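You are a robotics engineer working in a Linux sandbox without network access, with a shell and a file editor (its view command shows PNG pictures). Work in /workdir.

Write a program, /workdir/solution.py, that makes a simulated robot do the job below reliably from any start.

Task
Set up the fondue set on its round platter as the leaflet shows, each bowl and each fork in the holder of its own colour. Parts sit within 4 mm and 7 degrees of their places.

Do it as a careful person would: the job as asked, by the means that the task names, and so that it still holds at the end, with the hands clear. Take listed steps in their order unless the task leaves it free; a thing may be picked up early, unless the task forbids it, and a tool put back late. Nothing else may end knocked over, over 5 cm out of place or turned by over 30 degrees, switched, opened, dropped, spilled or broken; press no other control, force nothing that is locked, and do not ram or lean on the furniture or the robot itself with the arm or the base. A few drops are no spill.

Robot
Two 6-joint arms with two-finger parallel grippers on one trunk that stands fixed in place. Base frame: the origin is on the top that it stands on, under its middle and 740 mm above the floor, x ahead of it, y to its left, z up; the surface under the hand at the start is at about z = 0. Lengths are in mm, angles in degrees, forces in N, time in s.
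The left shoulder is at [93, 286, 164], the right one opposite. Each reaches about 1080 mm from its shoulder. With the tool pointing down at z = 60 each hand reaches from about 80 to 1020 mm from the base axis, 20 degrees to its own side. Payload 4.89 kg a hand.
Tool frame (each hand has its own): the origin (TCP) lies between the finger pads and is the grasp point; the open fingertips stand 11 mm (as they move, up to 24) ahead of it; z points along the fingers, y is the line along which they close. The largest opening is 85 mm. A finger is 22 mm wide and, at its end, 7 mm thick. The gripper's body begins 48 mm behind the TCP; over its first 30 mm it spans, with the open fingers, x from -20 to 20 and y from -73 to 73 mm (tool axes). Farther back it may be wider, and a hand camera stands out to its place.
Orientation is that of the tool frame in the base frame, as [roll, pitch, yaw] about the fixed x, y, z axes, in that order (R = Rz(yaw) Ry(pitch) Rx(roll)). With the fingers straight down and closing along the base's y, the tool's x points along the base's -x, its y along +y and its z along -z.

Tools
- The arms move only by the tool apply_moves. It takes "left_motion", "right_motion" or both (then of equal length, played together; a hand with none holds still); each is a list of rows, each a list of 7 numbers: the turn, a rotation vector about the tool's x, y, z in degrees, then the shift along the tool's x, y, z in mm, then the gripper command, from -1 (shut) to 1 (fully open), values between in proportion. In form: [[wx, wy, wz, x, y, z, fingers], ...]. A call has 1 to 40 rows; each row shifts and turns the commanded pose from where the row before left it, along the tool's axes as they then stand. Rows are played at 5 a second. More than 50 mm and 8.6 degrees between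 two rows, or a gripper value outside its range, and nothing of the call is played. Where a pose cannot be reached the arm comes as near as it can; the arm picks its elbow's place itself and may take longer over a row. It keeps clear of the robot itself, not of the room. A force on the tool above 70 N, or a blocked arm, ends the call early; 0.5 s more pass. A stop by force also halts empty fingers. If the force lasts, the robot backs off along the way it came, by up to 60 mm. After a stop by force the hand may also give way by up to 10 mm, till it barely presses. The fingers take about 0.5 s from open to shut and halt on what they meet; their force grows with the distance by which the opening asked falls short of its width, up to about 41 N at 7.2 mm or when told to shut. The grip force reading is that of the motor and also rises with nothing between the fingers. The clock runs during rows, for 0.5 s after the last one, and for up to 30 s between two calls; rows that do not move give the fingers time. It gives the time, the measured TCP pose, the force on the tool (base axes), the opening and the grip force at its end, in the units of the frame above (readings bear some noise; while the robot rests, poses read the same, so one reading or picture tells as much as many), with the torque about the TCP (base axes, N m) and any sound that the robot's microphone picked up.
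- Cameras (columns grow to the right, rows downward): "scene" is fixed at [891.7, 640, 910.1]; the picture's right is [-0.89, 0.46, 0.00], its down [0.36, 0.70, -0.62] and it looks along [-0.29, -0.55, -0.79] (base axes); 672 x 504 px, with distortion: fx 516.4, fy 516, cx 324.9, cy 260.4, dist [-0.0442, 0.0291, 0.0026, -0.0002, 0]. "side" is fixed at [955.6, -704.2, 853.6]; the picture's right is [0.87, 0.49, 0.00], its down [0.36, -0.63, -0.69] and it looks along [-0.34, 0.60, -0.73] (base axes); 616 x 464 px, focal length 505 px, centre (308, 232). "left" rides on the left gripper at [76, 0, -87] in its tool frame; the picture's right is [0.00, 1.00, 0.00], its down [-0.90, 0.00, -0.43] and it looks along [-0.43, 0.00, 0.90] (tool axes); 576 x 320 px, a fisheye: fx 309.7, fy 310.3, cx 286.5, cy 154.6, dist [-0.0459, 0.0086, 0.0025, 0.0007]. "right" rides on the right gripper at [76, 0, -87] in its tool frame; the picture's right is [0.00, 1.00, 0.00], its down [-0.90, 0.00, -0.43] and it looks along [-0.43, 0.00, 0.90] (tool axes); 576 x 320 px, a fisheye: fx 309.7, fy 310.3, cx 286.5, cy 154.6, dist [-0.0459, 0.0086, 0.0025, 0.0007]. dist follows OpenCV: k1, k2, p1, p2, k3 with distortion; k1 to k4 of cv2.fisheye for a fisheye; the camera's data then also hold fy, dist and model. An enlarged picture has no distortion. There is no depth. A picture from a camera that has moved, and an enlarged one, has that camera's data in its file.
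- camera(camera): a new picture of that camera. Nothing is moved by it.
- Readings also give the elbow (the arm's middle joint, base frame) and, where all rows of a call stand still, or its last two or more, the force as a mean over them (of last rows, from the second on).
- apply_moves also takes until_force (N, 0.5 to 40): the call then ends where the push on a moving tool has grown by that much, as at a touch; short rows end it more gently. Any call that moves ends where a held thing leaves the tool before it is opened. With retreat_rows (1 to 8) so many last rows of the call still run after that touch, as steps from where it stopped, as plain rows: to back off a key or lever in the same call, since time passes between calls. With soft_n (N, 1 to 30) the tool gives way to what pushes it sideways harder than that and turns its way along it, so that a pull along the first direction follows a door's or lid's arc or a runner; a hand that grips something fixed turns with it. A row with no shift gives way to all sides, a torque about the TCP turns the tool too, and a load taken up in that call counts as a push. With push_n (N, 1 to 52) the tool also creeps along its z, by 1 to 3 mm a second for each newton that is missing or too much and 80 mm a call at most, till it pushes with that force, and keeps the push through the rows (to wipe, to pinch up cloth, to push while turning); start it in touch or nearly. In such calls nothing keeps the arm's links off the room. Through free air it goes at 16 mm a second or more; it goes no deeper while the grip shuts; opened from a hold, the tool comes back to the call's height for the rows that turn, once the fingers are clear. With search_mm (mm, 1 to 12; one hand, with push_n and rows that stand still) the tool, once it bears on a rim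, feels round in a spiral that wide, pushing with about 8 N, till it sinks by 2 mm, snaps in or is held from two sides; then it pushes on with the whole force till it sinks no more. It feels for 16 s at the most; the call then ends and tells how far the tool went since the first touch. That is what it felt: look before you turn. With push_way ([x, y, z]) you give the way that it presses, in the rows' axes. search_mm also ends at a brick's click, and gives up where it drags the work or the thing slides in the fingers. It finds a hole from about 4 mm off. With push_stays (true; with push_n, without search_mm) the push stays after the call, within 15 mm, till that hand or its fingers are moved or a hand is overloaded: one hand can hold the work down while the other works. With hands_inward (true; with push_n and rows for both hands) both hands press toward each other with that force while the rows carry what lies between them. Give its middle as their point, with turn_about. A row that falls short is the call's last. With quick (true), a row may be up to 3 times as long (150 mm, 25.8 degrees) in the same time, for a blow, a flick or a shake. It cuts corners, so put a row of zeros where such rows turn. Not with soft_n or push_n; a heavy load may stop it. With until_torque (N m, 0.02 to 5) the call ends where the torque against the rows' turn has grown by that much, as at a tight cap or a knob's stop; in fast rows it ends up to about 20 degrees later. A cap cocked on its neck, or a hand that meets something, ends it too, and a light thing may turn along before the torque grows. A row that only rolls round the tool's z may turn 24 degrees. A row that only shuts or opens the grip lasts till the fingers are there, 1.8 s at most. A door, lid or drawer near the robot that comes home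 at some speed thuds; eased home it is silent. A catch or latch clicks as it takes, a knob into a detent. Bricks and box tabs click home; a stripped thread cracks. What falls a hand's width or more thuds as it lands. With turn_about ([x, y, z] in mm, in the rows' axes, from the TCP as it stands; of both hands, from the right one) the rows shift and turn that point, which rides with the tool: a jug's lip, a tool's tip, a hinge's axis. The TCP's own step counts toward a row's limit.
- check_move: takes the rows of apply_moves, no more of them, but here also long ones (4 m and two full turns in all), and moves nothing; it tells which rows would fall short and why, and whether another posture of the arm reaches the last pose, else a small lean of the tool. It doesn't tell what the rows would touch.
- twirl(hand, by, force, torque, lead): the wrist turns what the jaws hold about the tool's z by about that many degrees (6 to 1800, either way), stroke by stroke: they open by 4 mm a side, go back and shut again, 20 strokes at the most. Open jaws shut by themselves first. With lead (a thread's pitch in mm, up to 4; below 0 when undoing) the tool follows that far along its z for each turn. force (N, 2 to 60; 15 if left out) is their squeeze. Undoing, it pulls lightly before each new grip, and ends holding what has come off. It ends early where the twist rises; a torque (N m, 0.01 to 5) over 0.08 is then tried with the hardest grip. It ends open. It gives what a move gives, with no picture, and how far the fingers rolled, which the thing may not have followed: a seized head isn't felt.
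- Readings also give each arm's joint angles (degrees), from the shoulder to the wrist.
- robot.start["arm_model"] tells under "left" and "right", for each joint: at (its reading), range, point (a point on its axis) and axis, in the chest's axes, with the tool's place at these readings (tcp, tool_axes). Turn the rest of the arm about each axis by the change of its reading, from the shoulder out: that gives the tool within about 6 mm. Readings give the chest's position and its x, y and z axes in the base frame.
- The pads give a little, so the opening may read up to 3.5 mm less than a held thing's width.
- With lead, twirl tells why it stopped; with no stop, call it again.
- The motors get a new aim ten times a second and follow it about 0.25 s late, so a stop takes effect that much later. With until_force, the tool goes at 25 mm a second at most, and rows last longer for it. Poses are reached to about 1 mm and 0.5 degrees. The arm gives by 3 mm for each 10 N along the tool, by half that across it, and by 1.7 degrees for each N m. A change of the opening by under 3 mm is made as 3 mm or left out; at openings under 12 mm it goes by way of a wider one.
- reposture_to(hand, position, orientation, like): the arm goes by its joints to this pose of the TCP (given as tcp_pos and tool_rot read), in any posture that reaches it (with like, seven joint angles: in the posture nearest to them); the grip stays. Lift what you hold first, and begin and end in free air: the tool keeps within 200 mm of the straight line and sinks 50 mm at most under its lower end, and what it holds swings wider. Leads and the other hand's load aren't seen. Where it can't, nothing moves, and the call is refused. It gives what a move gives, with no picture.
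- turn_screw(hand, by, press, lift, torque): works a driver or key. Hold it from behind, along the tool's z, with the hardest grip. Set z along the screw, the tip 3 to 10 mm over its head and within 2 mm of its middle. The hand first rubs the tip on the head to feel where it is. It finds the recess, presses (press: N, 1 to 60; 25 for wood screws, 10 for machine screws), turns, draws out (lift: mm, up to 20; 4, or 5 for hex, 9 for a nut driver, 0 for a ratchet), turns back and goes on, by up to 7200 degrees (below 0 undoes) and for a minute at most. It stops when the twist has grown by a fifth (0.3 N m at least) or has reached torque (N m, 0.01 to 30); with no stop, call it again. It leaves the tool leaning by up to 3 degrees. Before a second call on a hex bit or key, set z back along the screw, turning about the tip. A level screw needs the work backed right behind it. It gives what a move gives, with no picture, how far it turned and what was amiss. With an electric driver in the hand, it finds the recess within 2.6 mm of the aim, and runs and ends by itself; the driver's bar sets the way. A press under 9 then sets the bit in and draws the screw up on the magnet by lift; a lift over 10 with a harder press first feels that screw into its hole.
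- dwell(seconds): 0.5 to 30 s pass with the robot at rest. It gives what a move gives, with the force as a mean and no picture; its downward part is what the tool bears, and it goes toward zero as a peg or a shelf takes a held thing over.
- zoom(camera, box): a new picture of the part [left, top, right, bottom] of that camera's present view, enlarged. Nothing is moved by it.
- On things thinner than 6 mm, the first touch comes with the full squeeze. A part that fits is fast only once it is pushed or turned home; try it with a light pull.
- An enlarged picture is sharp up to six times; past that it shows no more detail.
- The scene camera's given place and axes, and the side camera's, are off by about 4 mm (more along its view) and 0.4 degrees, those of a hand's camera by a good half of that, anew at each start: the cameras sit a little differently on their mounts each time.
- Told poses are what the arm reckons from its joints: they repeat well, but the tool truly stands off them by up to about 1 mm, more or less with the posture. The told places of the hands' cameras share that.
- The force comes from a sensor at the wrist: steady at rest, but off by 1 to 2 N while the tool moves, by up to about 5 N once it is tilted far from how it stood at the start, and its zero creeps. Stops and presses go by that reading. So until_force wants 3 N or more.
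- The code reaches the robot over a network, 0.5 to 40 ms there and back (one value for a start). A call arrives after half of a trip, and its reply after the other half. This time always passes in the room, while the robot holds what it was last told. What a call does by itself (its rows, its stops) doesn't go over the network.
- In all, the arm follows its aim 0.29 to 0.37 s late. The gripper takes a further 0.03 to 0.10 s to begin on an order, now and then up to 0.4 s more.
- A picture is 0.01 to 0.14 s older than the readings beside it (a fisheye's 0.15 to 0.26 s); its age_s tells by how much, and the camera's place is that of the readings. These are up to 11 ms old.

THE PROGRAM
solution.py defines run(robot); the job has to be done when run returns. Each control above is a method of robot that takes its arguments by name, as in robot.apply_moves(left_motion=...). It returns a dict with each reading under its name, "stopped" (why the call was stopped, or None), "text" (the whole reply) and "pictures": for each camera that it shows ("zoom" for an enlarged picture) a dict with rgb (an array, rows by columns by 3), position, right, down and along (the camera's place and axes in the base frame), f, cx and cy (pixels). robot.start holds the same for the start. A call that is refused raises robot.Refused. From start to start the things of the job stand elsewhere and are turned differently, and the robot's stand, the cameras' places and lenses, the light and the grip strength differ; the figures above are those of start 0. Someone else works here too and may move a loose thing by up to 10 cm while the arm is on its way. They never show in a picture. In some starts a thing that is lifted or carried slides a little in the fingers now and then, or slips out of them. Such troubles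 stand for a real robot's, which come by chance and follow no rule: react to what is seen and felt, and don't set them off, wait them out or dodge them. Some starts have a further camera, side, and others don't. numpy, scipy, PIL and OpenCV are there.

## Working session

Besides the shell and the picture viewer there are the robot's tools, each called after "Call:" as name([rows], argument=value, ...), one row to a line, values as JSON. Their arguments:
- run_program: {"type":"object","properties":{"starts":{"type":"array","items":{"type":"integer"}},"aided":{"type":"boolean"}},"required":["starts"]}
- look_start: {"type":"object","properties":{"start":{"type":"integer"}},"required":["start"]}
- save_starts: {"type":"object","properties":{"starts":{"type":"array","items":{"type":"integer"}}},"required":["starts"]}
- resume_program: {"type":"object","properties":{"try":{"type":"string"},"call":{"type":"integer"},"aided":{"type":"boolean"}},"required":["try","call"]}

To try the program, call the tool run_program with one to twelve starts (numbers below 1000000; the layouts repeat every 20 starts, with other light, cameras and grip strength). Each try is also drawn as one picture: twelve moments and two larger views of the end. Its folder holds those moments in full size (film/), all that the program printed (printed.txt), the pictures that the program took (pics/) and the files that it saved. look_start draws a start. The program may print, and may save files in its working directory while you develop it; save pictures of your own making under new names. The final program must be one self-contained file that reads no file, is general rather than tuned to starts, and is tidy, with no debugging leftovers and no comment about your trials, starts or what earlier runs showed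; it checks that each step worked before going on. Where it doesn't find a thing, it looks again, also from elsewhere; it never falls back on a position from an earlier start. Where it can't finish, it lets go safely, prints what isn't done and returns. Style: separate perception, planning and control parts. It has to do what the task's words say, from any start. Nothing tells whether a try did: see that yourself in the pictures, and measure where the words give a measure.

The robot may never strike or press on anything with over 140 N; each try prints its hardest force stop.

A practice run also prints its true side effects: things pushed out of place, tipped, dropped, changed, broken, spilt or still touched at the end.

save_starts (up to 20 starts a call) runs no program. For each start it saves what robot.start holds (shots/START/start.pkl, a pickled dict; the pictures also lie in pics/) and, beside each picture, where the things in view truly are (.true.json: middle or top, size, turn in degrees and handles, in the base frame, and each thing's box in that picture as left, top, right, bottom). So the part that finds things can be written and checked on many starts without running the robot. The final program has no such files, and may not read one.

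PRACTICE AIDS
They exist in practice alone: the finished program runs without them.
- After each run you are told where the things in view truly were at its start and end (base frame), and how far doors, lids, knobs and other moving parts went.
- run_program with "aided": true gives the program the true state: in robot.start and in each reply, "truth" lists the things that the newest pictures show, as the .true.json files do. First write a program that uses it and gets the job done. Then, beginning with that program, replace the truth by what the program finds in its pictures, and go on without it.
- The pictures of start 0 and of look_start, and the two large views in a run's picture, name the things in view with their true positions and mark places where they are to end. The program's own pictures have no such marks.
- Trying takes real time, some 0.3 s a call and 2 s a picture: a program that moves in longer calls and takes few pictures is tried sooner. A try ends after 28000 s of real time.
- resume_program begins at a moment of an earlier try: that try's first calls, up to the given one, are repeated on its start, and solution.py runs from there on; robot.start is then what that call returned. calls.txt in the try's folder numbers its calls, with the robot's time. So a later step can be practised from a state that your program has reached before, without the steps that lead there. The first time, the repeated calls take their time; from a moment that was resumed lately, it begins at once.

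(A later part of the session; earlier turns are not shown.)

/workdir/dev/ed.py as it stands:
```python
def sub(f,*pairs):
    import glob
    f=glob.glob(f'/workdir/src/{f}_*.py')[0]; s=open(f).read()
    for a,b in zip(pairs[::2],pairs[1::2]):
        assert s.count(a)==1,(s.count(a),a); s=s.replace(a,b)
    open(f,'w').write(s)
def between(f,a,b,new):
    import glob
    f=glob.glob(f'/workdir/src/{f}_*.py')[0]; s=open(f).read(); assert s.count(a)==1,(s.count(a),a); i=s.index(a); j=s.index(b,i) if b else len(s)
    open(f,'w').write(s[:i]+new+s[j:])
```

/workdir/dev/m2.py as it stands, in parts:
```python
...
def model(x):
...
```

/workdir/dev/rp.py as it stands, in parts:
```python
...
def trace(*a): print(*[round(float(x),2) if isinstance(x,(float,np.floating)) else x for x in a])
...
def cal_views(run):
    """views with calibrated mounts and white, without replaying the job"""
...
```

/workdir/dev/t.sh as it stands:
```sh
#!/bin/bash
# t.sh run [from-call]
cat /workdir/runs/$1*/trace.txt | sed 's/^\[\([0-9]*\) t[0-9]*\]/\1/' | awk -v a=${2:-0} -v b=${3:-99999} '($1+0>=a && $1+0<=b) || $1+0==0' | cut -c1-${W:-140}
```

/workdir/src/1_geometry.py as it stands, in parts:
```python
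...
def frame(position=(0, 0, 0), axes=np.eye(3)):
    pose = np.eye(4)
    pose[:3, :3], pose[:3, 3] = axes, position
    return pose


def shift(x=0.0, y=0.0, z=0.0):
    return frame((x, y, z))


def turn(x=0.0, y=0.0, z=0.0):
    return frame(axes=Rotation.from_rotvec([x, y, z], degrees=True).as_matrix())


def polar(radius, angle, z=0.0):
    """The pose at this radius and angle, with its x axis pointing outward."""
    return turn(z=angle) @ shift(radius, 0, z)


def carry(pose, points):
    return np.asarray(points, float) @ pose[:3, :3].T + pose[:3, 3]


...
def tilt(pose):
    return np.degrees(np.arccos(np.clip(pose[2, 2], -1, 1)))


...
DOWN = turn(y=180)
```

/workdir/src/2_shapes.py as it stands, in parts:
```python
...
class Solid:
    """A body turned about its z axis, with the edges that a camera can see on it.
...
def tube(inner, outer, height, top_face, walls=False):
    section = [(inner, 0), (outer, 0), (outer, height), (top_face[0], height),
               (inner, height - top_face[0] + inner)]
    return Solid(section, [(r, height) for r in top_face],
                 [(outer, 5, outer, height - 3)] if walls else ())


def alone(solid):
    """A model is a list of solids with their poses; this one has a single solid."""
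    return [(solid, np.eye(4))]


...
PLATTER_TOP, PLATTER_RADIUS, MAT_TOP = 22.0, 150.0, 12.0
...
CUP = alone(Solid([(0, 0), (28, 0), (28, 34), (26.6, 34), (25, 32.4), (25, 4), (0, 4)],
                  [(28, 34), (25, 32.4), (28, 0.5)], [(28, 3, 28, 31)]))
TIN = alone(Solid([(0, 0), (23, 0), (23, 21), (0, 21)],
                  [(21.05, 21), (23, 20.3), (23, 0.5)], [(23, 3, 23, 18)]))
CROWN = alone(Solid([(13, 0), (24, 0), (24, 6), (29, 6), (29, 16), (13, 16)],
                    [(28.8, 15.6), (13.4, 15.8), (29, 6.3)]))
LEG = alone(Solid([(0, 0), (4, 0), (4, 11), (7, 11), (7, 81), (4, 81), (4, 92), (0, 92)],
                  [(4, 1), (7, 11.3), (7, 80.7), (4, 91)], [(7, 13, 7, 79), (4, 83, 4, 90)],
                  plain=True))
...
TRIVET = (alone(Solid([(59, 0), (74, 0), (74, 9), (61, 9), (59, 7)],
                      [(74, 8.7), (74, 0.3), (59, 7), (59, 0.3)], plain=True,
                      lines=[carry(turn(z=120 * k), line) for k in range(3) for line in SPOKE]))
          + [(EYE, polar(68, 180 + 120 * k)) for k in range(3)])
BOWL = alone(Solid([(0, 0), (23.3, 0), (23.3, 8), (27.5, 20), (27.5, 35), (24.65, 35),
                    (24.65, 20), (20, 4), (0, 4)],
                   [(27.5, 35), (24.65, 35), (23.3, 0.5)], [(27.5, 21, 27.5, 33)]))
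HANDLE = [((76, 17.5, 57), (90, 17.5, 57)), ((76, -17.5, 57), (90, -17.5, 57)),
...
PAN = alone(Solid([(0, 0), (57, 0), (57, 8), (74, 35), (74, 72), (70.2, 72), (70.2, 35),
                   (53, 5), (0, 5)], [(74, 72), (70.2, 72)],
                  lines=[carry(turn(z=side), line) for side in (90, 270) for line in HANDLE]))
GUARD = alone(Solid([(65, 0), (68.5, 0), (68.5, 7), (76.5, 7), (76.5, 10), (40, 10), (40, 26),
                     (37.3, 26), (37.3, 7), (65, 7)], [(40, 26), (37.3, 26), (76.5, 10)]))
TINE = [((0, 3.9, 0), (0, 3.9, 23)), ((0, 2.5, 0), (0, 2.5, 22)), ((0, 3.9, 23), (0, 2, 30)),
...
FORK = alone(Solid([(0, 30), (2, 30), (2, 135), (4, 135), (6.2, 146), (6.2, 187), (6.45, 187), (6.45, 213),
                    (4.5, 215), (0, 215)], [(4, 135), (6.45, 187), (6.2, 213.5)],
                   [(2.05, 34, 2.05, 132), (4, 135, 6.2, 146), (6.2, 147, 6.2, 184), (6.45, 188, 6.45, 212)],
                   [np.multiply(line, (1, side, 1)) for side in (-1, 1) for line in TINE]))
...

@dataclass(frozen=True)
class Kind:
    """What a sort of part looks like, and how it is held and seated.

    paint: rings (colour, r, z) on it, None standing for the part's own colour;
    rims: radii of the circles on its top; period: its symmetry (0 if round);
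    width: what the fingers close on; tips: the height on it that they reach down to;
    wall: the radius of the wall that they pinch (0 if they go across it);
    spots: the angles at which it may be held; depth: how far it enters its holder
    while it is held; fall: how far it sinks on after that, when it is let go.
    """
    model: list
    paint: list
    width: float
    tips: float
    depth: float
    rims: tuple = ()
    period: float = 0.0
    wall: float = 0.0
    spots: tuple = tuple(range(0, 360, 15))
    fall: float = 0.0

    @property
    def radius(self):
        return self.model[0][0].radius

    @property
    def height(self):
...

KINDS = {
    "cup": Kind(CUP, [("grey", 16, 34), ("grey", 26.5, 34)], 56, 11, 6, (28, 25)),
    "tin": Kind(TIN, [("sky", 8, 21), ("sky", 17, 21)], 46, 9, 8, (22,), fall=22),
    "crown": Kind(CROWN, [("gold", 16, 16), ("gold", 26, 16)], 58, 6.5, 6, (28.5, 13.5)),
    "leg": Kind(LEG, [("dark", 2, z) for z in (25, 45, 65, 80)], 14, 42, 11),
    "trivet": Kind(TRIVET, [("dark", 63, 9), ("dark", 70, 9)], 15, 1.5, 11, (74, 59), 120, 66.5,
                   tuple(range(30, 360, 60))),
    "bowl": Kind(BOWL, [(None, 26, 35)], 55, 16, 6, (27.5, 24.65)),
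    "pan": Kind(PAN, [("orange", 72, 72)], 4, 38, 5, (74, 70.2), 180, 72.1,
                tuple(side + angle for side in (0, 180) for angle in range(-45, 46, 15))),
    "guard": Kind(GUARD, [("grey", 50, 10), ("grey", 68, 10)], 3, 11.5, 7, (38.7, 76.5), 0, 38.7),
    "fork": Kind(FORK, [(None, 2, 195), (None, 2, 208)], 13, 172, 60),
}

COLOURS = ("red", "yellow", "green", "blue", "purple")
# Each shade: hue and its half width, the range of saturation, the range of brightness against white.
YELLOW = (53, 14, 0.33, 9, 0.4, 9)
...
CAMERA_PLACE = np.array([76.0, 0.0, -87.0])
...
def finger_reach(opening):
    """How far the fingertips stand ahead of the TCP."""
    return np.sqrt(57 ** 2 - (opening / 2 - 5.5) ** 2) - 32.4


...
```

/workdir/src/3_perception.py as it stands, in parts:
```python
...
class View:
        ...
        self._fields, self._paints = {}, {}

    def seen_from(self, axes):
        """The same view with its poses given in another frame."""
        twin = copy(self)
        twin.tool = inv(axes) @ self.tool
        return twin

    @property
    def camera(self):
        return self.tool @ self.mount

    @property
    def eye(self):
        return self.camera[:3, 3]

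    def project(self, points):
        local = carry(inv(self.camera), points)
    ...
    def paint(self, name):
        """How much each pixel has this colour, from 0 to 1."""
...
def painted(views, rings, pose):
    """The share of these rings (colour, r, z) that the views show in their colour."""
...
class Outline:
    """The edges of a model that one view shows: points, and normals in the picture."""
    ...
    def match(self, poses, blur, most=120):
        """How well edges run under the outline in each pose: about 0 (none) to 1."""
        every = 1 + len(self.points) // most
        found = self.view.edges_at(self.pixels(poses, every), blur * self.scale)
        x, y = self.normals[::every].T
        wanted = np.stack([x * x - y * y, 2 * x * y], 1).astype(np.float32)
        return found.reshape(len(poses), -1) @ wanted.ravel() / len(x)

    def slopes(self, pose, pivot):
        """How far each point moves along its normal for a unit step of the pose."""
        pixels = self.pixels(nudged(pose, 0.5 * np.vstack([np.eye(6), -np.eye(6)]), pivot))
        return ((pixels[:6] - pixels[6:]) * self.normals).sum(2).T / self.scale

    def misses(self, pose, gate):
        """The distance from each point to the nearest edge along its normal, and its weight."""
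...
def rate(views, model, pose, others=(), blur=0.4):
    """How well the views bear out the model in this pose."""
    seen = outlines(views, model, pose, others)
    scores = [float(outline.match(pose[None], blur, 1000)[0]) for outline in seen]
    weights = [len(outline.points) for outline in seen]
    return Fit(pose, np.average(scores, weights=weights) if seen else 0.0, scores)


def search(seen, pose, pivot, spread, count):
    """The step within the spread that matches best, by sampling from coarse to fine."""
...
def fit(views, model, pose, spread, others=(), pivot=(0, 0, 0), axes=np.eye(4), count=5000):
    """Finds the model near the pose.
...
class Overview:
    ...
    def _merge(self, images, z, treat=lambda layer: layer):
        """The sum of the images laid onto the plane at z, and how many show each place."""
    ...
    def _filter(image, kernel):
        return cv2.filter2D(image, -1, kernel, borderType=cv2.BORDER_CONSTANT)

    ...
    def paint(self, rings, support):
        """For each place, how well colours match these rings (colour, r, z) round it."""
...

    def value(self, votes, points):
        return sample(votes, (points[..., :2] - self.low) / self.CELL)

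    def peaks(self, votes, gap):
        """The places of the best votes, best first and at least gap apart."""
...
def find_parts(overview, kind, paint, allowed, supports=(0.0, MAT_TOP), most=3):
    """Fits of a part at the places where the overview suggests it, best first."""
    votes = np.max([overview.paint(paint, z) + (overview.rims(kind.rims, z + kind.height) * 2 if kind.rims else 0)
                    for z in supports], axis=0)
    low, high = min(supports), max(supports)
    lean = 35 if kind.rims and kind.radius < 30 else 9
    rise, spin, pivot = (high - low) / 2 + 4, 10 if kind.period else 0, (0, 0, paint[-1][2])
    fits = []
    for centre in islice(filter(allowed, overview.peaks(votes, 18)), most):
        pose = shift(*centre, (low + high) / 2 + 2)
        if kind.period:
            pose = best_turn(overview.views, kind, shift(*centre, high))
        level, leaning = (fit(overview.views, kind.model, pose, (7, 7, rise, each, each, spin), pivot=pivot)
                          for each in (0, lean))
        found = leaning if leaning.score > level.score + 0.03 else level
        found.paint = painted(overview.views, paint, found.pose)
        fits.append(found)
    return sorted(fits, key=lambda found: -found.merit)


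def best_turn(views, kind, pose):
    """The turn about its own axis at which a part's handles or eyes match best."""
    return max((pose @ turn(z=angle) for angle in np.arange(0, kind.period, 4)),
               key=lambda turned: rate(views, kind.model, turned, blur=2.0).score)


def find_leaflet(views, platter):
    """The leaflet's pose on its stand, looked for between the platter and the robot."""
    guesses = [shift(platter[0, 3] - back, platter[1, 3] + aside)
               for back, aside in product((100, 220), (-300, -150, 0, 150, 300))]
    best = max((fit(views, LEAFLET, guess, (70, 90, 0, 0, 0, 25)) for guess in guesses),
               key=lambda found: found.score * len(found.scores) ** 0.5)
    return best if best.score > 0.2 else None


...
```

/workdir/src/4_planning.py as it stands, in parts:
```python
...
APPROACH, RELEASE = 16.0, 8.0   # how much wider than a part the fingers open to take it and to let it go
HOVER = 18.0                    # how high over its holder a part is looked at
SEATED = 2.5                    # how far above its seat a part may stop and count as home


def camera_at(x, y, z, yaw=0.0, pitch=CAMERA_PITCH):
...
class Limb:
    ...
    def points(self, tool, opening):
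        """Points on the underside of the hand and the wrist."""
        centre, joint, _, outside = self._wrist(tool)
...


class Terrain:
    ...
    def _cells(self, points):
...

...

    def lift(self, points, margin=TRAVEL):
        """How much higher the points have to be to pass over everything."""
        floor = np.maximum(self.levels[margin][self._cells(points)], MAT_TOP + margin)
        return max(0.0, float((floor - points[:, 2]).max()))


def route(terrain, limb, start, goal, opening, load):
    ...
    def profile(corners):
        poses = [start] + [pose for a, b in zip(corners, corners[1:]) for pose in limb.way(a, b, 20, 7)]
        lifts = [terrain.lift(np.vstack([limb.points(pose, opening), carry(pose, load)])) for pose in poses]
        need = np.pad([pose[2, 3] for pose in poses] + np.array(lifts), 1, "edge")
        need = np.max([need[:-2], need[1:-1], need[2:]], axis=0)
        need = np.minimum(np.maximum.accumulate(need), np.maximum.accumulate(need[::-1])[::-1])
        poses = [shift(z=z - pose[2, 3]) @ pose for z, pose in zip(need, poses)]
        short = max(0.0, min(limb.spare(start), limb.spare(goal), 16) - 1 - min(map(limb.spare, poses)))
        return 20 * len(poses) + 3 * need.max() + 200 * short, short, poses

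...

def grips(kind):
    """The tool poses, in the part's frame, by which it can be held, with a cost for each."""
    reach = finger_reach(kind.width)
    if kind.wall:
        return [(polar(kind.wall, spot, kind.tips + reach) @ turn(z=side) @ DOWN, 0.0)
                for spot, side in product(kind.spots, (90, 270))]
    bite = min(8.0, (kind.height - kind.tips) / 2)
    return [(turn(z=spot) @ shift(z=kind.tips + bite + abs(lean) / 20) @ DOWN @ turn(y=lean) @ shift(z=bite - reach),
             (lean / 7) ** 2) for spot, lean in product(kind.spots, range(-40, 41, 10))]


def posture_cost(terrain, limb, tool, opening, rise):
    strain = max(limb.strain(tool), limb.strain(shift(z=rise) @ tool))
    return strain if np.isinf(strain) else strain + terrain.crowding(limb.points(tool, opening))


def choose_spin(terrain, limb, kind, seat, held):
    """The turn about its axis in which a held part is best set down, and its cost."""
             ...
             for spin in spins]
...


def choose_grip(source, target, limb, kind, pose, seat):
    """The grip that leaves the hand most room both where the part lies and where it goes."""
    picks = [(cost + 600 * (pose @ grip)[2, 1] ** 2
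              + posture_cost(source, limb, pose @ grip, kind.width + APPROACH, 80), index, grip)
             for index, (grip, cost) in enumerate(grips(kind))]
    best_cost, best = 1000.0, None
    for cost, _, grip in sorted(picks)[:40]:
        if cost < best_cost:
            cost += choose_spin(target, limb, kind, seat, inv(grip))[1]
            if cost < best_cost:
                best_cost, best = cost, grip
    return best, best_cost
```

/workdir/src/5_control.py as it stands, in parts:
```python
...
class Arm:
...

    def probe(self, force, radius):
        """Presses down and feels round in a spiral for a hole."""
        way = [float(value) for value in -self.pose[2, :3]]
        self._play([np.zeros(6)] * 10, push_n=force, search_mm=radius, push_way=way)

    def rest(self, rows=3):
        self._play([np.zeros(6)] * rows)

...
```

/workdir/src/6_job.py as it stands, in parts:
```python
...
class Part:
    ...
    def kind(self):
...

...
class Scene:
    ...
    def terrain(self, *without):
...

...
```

```bash
cd /workdir && for r in 013_start0 013_start3 014_start7; do echo == $r; W=400 dev/t.sh $r | python3 -c "
import sys,re
cur=None
for l in sys.stdin:
    w=l.split()
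    if w[1]=='inspect': 
        if cur: print(cur)
        cur=' '.join(w[2:4])[:12]+' z'+re.search(r'\(\S+ \S+ (\S+)',l).group(1); seen=set()
    elif cur and w[1] in('level','gap','verify') and w[1] not in seen: cur+=' | '+w[1]+' '+re.search(r'\((\S+ \S+ \S+)',l).group(1); seen.add(w[1])
    elif cur and w[1]=='held' and 'held' not in seen: cur+=' | held '+re.sub(' +',' ',re.search(r'\[.*?\]',l).group(0)); seen.add('held')
print(cur)"; done | sed -E 's/level [-0-9.]+ [-0-9.]+/level/'
```

```text
== 013_start0
cup (424.3 z12.3 | level 12.3 | held [-0.3 -0.6 0.9] | gap 0.2 0.0 -0.2 | verify -0.3 -1.1 -0.0
tin (511.2 z11.9 | level 11.9 | held [-0.6 -0.6 1. ] | gap 0.1 0.1 22.0 | verify -0.7 -0.7 -0.3
crown (678.3 z11.8 | level 11.7 | held [ 2. -0.6 2.3] | gap 0.2 -0.1 5.1 | verify 0.6 0.5 -0.2
leg (680.3 z13.4 | level 13.3 | held [-0.5 0.9 0.1] | gap -0.0 0.4 0.2 | verify -0.4 -0.1 -0.0
leg (680.5 z12.9 | level 12.9 | held [0.3 0.9 0.3] | gap 0.1 -0.1 8.7 | verify 0.4 0.0 0.1
leg (680.7 z13.1 | level 13.1 | held [0.2 0.8 0.2] | gap 0.2 -0.7 -0.3 | verify -0.3 -0.5 -0.1
trivet (636. z10.8 | level 11.1
trivet (629. z10.7 | level 11.1 | held [-0.1 -0.7 0.2] | gap 0.3 0.0 0.0 | verify 0.1 -0.1 -0.3
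red bowl z12.5 | level 12.7 | held [0.4 0.8 0.3] | gap 0.1 0.3 1.6 | verify -0.6 1.0 1.0
yellow bowl z12.8 | level 13.1
yellow bowl z14.1
yellow bowl z12.7 | level 12.9 | held [2.3 0.8 0.8] | gap 0.0 0.0 1.4 | verify -0.3 -0.1 0.7
green bowl z12.8 | level 13.0 | held [0.1 0.7 0.6] | gap 0.3 0.0 0.8 | verify -0.3 0.7 1.0
blue bowl z12.7 | level 12.9 | held [0.1 0.8 0.4] | gap 0.5 0.3 0.9 | verify -1.5 -0.1 0.8
purple bowl z12.4 | level 12.6 | held [0.3 1.1 1.4] | gap 0.2 -0.1 0.6 | verify -0.5 0.8 0.9
pan (477.0 z12.0 | level 12.2
pan (477.1 z11.8 | level 12.0
pan (476.8 z11.9 | level 12.2
pan (476.8 z11.8 | level 12.0
pan (476.7 z11.9 | level 12.1
== 013_start3
cup (429.9 z12.9 | level 13.0 | held [-0.2 0.5 1. ] | gap 0.2 0.1 -0.1 | verify 1.2 -0.7 0.1
tin (517.2 z11.8 | level 11.7
tin (516.9 z12.0 | level 11.9 | held [-0.3 0.6 0.8] | gap 0.7 0.2 22.1 | verify -0.7 1.2 -0.0
== 014_start7
cup (428.1 z11.6 | level 11.6 | held [-1.2 -1.9 -0.3] | gap -0.2 -0.0 0.2 | verify -0.3 -1.1 0.0
tin (513.7 z11.5 | level 11.5 | held [-1.1 -1.8 -0.1] | gap 0.6 0.2 22.1 | verify -0.6 0.8 -0.3
crown (726.9 z10.7 | held [-0.4 -1.4 0.1] | gap -0.4 0.5 6.9 | verify 0.6 -0.4 0.1
leg (680.6 z13.2 | level 13.1 | held [-0.6 0.8 0. ] | gap 0.2 -0.3 -0.0 | verify -0.2 0.5 -0.2
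leg (680.3 z12.2 | level 12.4 | held [-0.3 0.7 -0.1] | gap 0.7 0.1 -0.1 | verify -0.2 -0.2 -0.2
leg (680.8 z13.5 | level 13.5 | held [-0.1 0.7 0.2] | gap -0.5 -0.4 8.3 | verify -0.5 1.8 -0.1
trivet (640. z11.5 | level 11.4 | held [-0.1 -1.5 -0.1] | gap 0.0 -0.3 -4.1 | verify 1.0 -1.9 -0.0
red bowl z13.6 | level 14.0 | held [-0.4 0.8 1.1] | gap -0.1 -0.2 2.2 | verify -1.2 0.4 0.9
yellow bowl z12.9 | level 13.1 | held [0.2 0.7 0. ] | gap 0.1 0.2 1.2 | verify -1.1 0.2 1.0
green bowl z13.7 | level 14.0 | held [0.1 0.8 1.7] | gap 0.4 -0.5 0.4 | verify -0.9 -0.4 0.8
blue bowl z1.8 | level 2.2 | held [-0.4 0.7 0.6] | gap -0.0 0.1 2.1 | verify 0.5 -0.4 0.8
purple bowl z13.8 | level 14.2 | held [-0.6 0.7 1.3] | gap -0.5 0.0 2.7 | verify 1.2 0.9 0.5
pan (483.3 z11.5 | level 11.6 | held [ 0.4 -2.4 0.6] | gap 0.3 0.2 -3.8 | verify 1.1 -0.3 -0.0
guard (466.7 z10.0 | level 9.9 | held [-1.1 -0.2 -0.5] | gap 0.1 0.1 -4.0 | verify -0.1 -1.3 -0.1
yellow fork z10.2 | held [0. 0.8 0.3] | gap 0.5 0.2 56.8
yellow fork z14.6Traceback (most recent call last):
  File "<string>", line 6, in <module>
    if w[1]=='inspect':
       ~^^^
IndexError: list index out of range
```

```bash
cd /workdir && cat > /tmp/rim.py <<'E'
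exec(open('/workdir/dev/rp.py').read())
import re,collections
out=collections.defaultdict(list)
for run in ('013_start0','014_start7'):
    V,P,C=cal_views(run)
    for l in open(f'/workdir/runs/{run}/trace.txt'):
        m=re.match(r'\[(\d+) t\d+\] inspect (?:\w+ )?(\w+) \((\S+) (\S+) (\S+) h(\S+) t(\S+)\)',l)
        if not m or float(m[7])>3 or m[2] in('fork','leg'): continue
        k=int(m[1]); vs=[V[k-2],V[k]]; K=KINDS[m[2]]; z=12 if float(m[5])>6 else 0
        T=shift(float(m[3]),float(m[4]),z)@turn(z=float(m[6]))
        T=fit(vs,K.model,T,(2,2,0,0,0,0),count=500).pose
        for r,zz in K.model[0][0].rims:
            S=Solid(K.model[0][0].section,[(r,zz)]); A=[];b=[];W=[]
            for v in vs:
                o=Outline(v,alone(S),T)
                if len(o.points)<10: continue
                miss,w=o.misses(T,.9); sl=o.slopes(T,T[:3,3]); rad=carry(frame(axes=T[:3,:3]),o.points*[1,1,0]/r)
                A.append(np.c_[(sl[:,:3]*rad).sum(1),sl[:,2],sl[:,:2]]); b.append(miss); W.append(w)
            if not A: continue
            A,b,W=np.vstack(A),np.concatenate(b),np.concatenate(W); w=W.copy()
            for _ in range(6):
                x=np.linalg.solve(A.T@(A*w[:,None])+np.diag([.1,.1,.3,.3]),A.T@(w*b)); w=W/(1+((A@x-b)/.25)**2)
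            out[m[2],r,zz].append(x[:2])
for k,v in out.items(): print(k,len(v),np.median(v,0),np.std(v,0))
E
python3 /tmp/rim.py
```

```text
('cup', 28, 34) 2 [-0.04 -0.24] [0.02 0.1 ]
('cup', 25, 32.4) 2 [-0.05  1.1 ] [0.01 0.14]
('cup', 28, 0.5) 2 [0.04 0.39] [0.02 0.24]
('tin', 21.05, 21) 2 [-0.04  0.06] [0.01 0.05]
('tin', 23, 20.3) 2 [-0.33  0.22] [0.07 0.16]
('tin', 23, 0.5) 2 [-0.06  0.69] [0.02 0.46]
('crown', 28.8, 15.6) 1 [-0.32  0.59] [0. 0.]
('crown', 13.4, 15.8) 1 [0.11 0.05] [0. 0.]
('crown', 29, 6.3) 1 [-0.23 -0.52] [0. 0.]
('trivet', 74, 8.7) 3 [-0.21 -0.3 ] [0.13 0.29]
('trivet', 74, 0.3) 3 [-0.41  0.05] [0.14 0.44]
('trivet', 59, 7) 3 [-0.05 -0.6 ] [0.19 0.09]
('trivet', 59, 0.3) 3 [0.11 0.61] [0.04 0.18]
('bowl', 27.5, 35) 11 [ 0.41 -0.13] [0.13 0.45]
('bowl', 24.65, 35) 11 [0.25 0.09] [0.07 0.6 ]
('bowl', 23.3, 0.5) 10 [-0.09  0.33] [0.09 0.12]
('pan', 74, 72) 6 [ 0.17 -0.45] [0.14 0.37]
('pan', 70.2, 72) 6 [ 0.09 -0.32] [0.16 0.36]
('guard', 40, 26) 1 [-0.21 -0.45] [0. 0.]
('guard', 37.3, 26) 1 [-0.04  0.35] [0. 0.]
('guard', 76.5, 10) 1 [ 0.27 -1.01] [0. 0.]
```

```bash
cd /workdir && cp -r src dev/src_v1 && python3 - <<'E'
exec(open('dev/ed.py').read())
sub(2,'[(28, 34), (25, 32.4), (28, 0.5)]','[(28, 33.8), (25, 33.5), (28, 0.8)]',
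'[(21.05, 21), (23, 20.3), (23, 0.5)]','[(21, 21), (22.7, 20.5), (23, 1)]',
'[(28.8, 15.6), (13.4, 15.8), (29, 6.3)]','[(28.6, 15.9), (13.5, 15.9), (28.8, 6.2)]',
'[(74, 8.7), (74, 0.3), (59, 7), (59, 0.3)]','[(73.8, 8.5), (73.7, 0.3), (59, 6.5), (59, 0.8)]',
'''(27.5, 20), (27.5, 35), (24.65, 35),
                    (24.65, 20), (20, 4), (0, 4)],
                   [(27.5, 35), (24.65, 35), (23.3, 0.5)], [(27.5, 21, 27.5, 33)]))''','''(27.9, 20), (27.9, 35), (24.9, 35),
                    (24.9, 20), (20, 4), (0, 4)],
                   [(27.9, 35), (24.9, 35), (23.2, 0.8)], [(27.9, 21, 27.9, 33)]))''',
'[(74, 72), (70.2, 72)],','[(74.1, 71.8), (70.25, 71.8)],',
'[(40, 26), (37.3, 26), (76.5, 10)]','[(39.85, 25.7), (37.3, 26), (76.7, 9.3)]')
between(2,'@dataclass(frozen=True)\nclass Kind','    @property\n    def radius','''@dataclass(frozen=True)
class Kind:
    """What a sort of part looks like, and how it is held and seated.

    paint: rings (colour, r, z) on it, None standing for the part's own colour;
    width: what the fingers close on; tips: the height on it that they reach down to;
    depth: how far it enters its holder while it is held; play: its room there to each side;
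    fall: how far it sinks on when it is let go; rims: radii of the circles on its top;
    period: its symmetry (0 if round); wall: the radius of the wall that the fingers pinch
    (0 if they go across it); spots: the angles at which it may be held; stand: for a rod,
    what it stands in at first; bar: the stretch (z0, z1) of a rod that has its colour.
    """
    model: list
    paint: list
    width: float
    tips: float
    depth: float
    play: float
    fall: float = 0.0
    rims: tuple = ()
    period: float = 0.0
    wall: float = 0.0
    spots: tuple = tuple(range(0, 360, 15))
    stand: Solid = None
    bar: tuple = ()

''')
between(2,'KINDS = {','\nCOLOURS =','''KINDS = {
    "cup": Kind(CUP, [("grey", 16, 34), ("grey", 26.5, 34)], 56, 11, 6, 0.6, rims=(28, 25)),
    "tin": Kind(TIN, [("sky", 8, 21), ("sky", 17, 21)], 46, 11, 10, 1.5, fall=20, rims=(22,)),
    "crown": Kind(CROWN, [("gold", 16, 16), ("gold", 26, 16)], 58, 6.5, 6, 0.9, rims=(28.5, 13.5)),
    "leg": Kind(LEG, [("dark", 2, z) for z in (25, 45, 65, 80)], 14, 42, 11, 0.5,
                stand=tube(4.3, 11, 12, (4.3, 11)), bar=(11, 81)),
    "trivet": Kind(TRIVET, [("dark", 63, 9), ("dark", 70, 9)], 15, 1.5, 11, 0.6, rims=(74, 59),
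                   period=120, wall=66.5, spots=tuple(range(30, 360, 60))),
    "bowl": Kind(BOWL, [(None, 26.4, 35)], 55, 16, 6, 1.0, rims=(27.9, 24.9)),
    "pan": Kind(PAN, [("orange", 72, 72)], 4, 38, 5, 1.4, rims=(74, 70.2), period=180, wall=72.1,
                spots=tuple(side + angle for side in (0, 180) for angle in range(-45, 46, 15))),
    "guard": Kind(GUARD, [("grey", 50, 10), ("grey", 68, 10)], 3, 11.5, 7, 1.3, rims=(38.7, 76.5), wall=38.7),
    "fork": Kind(FORK, [(None, 2, 195), (None, 2, 208)], 13, 172, 60, 1.5,
                 stand=tube(5.75, 11, 70, (5.75, 11)), bar=(187, 215)),
}
''')
sub(3,'''    def value(self, votes, points):''','''    def bars(self, colour, length, z):
        """For each place, how well it is the middle of a narrow bar of this colour, lying at height z."""
        total, count = self._merge([view.paint(colour) for view in self.views], z)
        shares = total[..., 0] / np.maximum(count, 1.3)
        half = int((length / 2 + 16) / self.CELL)
        x, y = np.meshgrid(*[np.arange(-half, half + 1) * self.CELL] * 2)
        votes = []
        for angle in np.radians(np.arange(0, 180, 12)):
            along, across = np.abs([x * np.cos(angle) + y * np.sin(angle), y * np.cos(angle) - x * np.sin(angle)])
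            core, flanks = ((along < length / 2) & (np.abs(across - offset) < 3) for offset in (0, 14))
            votes.append(self._filter(shares, core / core.sum() - flanks / flanks.sum()))
        return np.max(votes, axis=0)

    def value(self, votes, points):''',
'''            pose = best_turn(overview.views, kind, shift(*centre, high))''','''            pose = best_turn(overview.views, kind.model, shift(*centre, high), kind.period)''')
between(3,'def best_turn(','def find_leaflet','''def find_lying(overview, kind, paint, allowed, most=3):
    """Fits of a rod that lies on its side, best first."""
    middle, length = np.mean(kind.bar), np.ptp(kind.bar)
    heights = [support + kind.radius for support in (0, MAT_TOP, PLATTER_TOP + 3)]
    layers = [overview.bars(paint[0][0], length, z) for z in heights]
    fits = []
    for centre in islice(filter(allowed, overview.peaks(np.max(layers, axis=0), 25)), most):
        z = heights[np.argmax([overview.value(layer, centre[None]) for layer in layers])]
        poses = [shift(*centre, z) @ turn(z=angle) @ turn(y=90) @ shift(z=-middle) for angle in range(0, 360, 5)]
        pose = max(poses, key=lambda pose: rate(overview.views, kind.model, pose, blur=2.5).score)
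        found = fit(overview.views, kind.model, pose, (12, 6, 10, 6, 12, 0), pivot=(0, 0, middle), axes=pose)
        found.paint = painted(overview.views, [(paint[0][0], 2, z) for z in np.linspace(*kind.bar, 6)[1:-1]], found.pose)
        fits.append(found)
    return sorted(fits, key=lambda found: -found.merit)


def best_turn(views, model, pose, period, blur=2.0):
    """The turn about its own axis at which a part's handles, eyes or tines match best."""
    return max((pose @ turn(z=angle) for angle in np.arange(0, period, 4)),
               key=lambda turned: rate(views, model, turned, blur=blur).score)


''')
sub(4,'''    def lift(self, points, margin=TRAVEL):
        """How much higher the points have to be to pass over everything."""
        floor = np.maximum(self.levels[margin][self._cells(points)], MAT_TOP + margin)''','''    def lift(self, points, margin=TRAVEL, lowest=MAT_TOP):
        """How much higher the points have to be to pass over everything."""
        floor = np.maximum(self.levels[margin][self._cells(points)], lowest + margin)''',
'''        lifts = [terrain.lift(np.vstack([limb.points(pose, opening), carry(pose, load)])) for pose in poses]''',
'''        lifts = [terrain.lift(np.vstack([limb.points(pose, opening), carry(pose, load)]), lowest=CRUISE)
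                 for pose in poses]''',
'''SEATED = 2.5                    # how far above its seat a part may stop and count as home
''','''SEATED = 2.5                    # how far above its seat a part may stop and count as home
CRUISE = 80.0                   # the height of loose things, which may have been moved into the way
''')
between(4,'def grips(kind):','def posture_cost','''def grips(kind, lying):
    """The tool poses, in the part's frame, by which it can be held, with a cost for each."""
    reach = finger_reach(kind.width)
    if kind.wall:
        return [(polar(kind.wall, spot, kind.tips + reach) @ turn(z=side) @ DOWN, 0.0)
                for spot, side in product(kind.spots, (90, 270))]
    if lying:
        # The fingers' corners take the rod at a slant, so that the hand can stand it up.
        corner = shift(z=-reach + (kind.radius - 1.2 - 11 * np.cos(np.radians(SLANT))) / np.sin(np.radians(SLANT)))
        return [(turn(z=spot) @ shift(z=height) @ DOWN @ turn(y=SLANT) @ corner, abs(height - kind.tips - 10) / 10)
                for spot, height in product((0, 180), np.arange(kind.tips - 10, kind.height - 20, 10))]
    bite = min(8.0, (kind.height - kind.tips) / 2)
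    return [(turn(z=spot) @ shift(z=kind.tips + bite + abs(lean) / 20) @ DOWN @ turn(y=lean) @ shift(z=bite - reach),
             (lean / 7) ** 2) for spot, lean in product(kind.spots, range(-40, 41, 10))]


''')
between(4,'def choose_grip(','','''def choose_grip(source, target, limb, kind, pose, seat, planned=None):
    """The grip that leaves the hand most room both where the part lies and where it goes."""
    picks = [(cost + 600 * (pose @ grip)[2, 1] ** 2 - 5 * np.array_equal(grip, planned)
              + posture_cost(source, limb, pose @ grip, kind.width + APPROACH, 80), index, grip)
             for index, (grip, cost) in enumerate(grips(kind, tilt(pose) > 55)) if (pose @ grip)[2, 2] < -0.4]
    best_cost, best = 1000.0, None
    for cost, _, grip in sorted(picks)[:40]:
        if cost < best_cost:
            cost += choose_spin(target, limb, kind, seat, inv(grip))[1]
            if cost < best_cost:
                best_cost, best = cost, grip
    return best, best_cost


def offsets(play, attempt):
    """Sideways offsets at which to try a hole: first none, then on a spiral that widens with each attempt."""
    return [polar(play * (1 + 0.4 * attempt) * np.sqrt(k), 137.5 * k + 50 * attempt)[:2, 3] for k in range(8)]


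''')
sub(4,'CRUISE = 80.0 ','SLANT = -48.0                   # the angle between the fingers and a lying rod that they pick up\nCRUISE = 80.0 ')
between(5,'    def probe(self','    def rest(self','')
E
python3 - <<'E'
exec(open('/workdir/dev/rp.py').read())
for S in (48,-48):
    g=shift(z=60)@DOWN@turn(y=S); print(S,'cam',carry(g,CAMERA_PLACE),'back',carry(g,(0,0,-100)))
E
```

```text
48 cam [ 13.8    0.   174.69] back [ 74.31   0.   126.91]
-48 cam [-115.51    0.     61.74] back [-74.31   0.   126.91]
```

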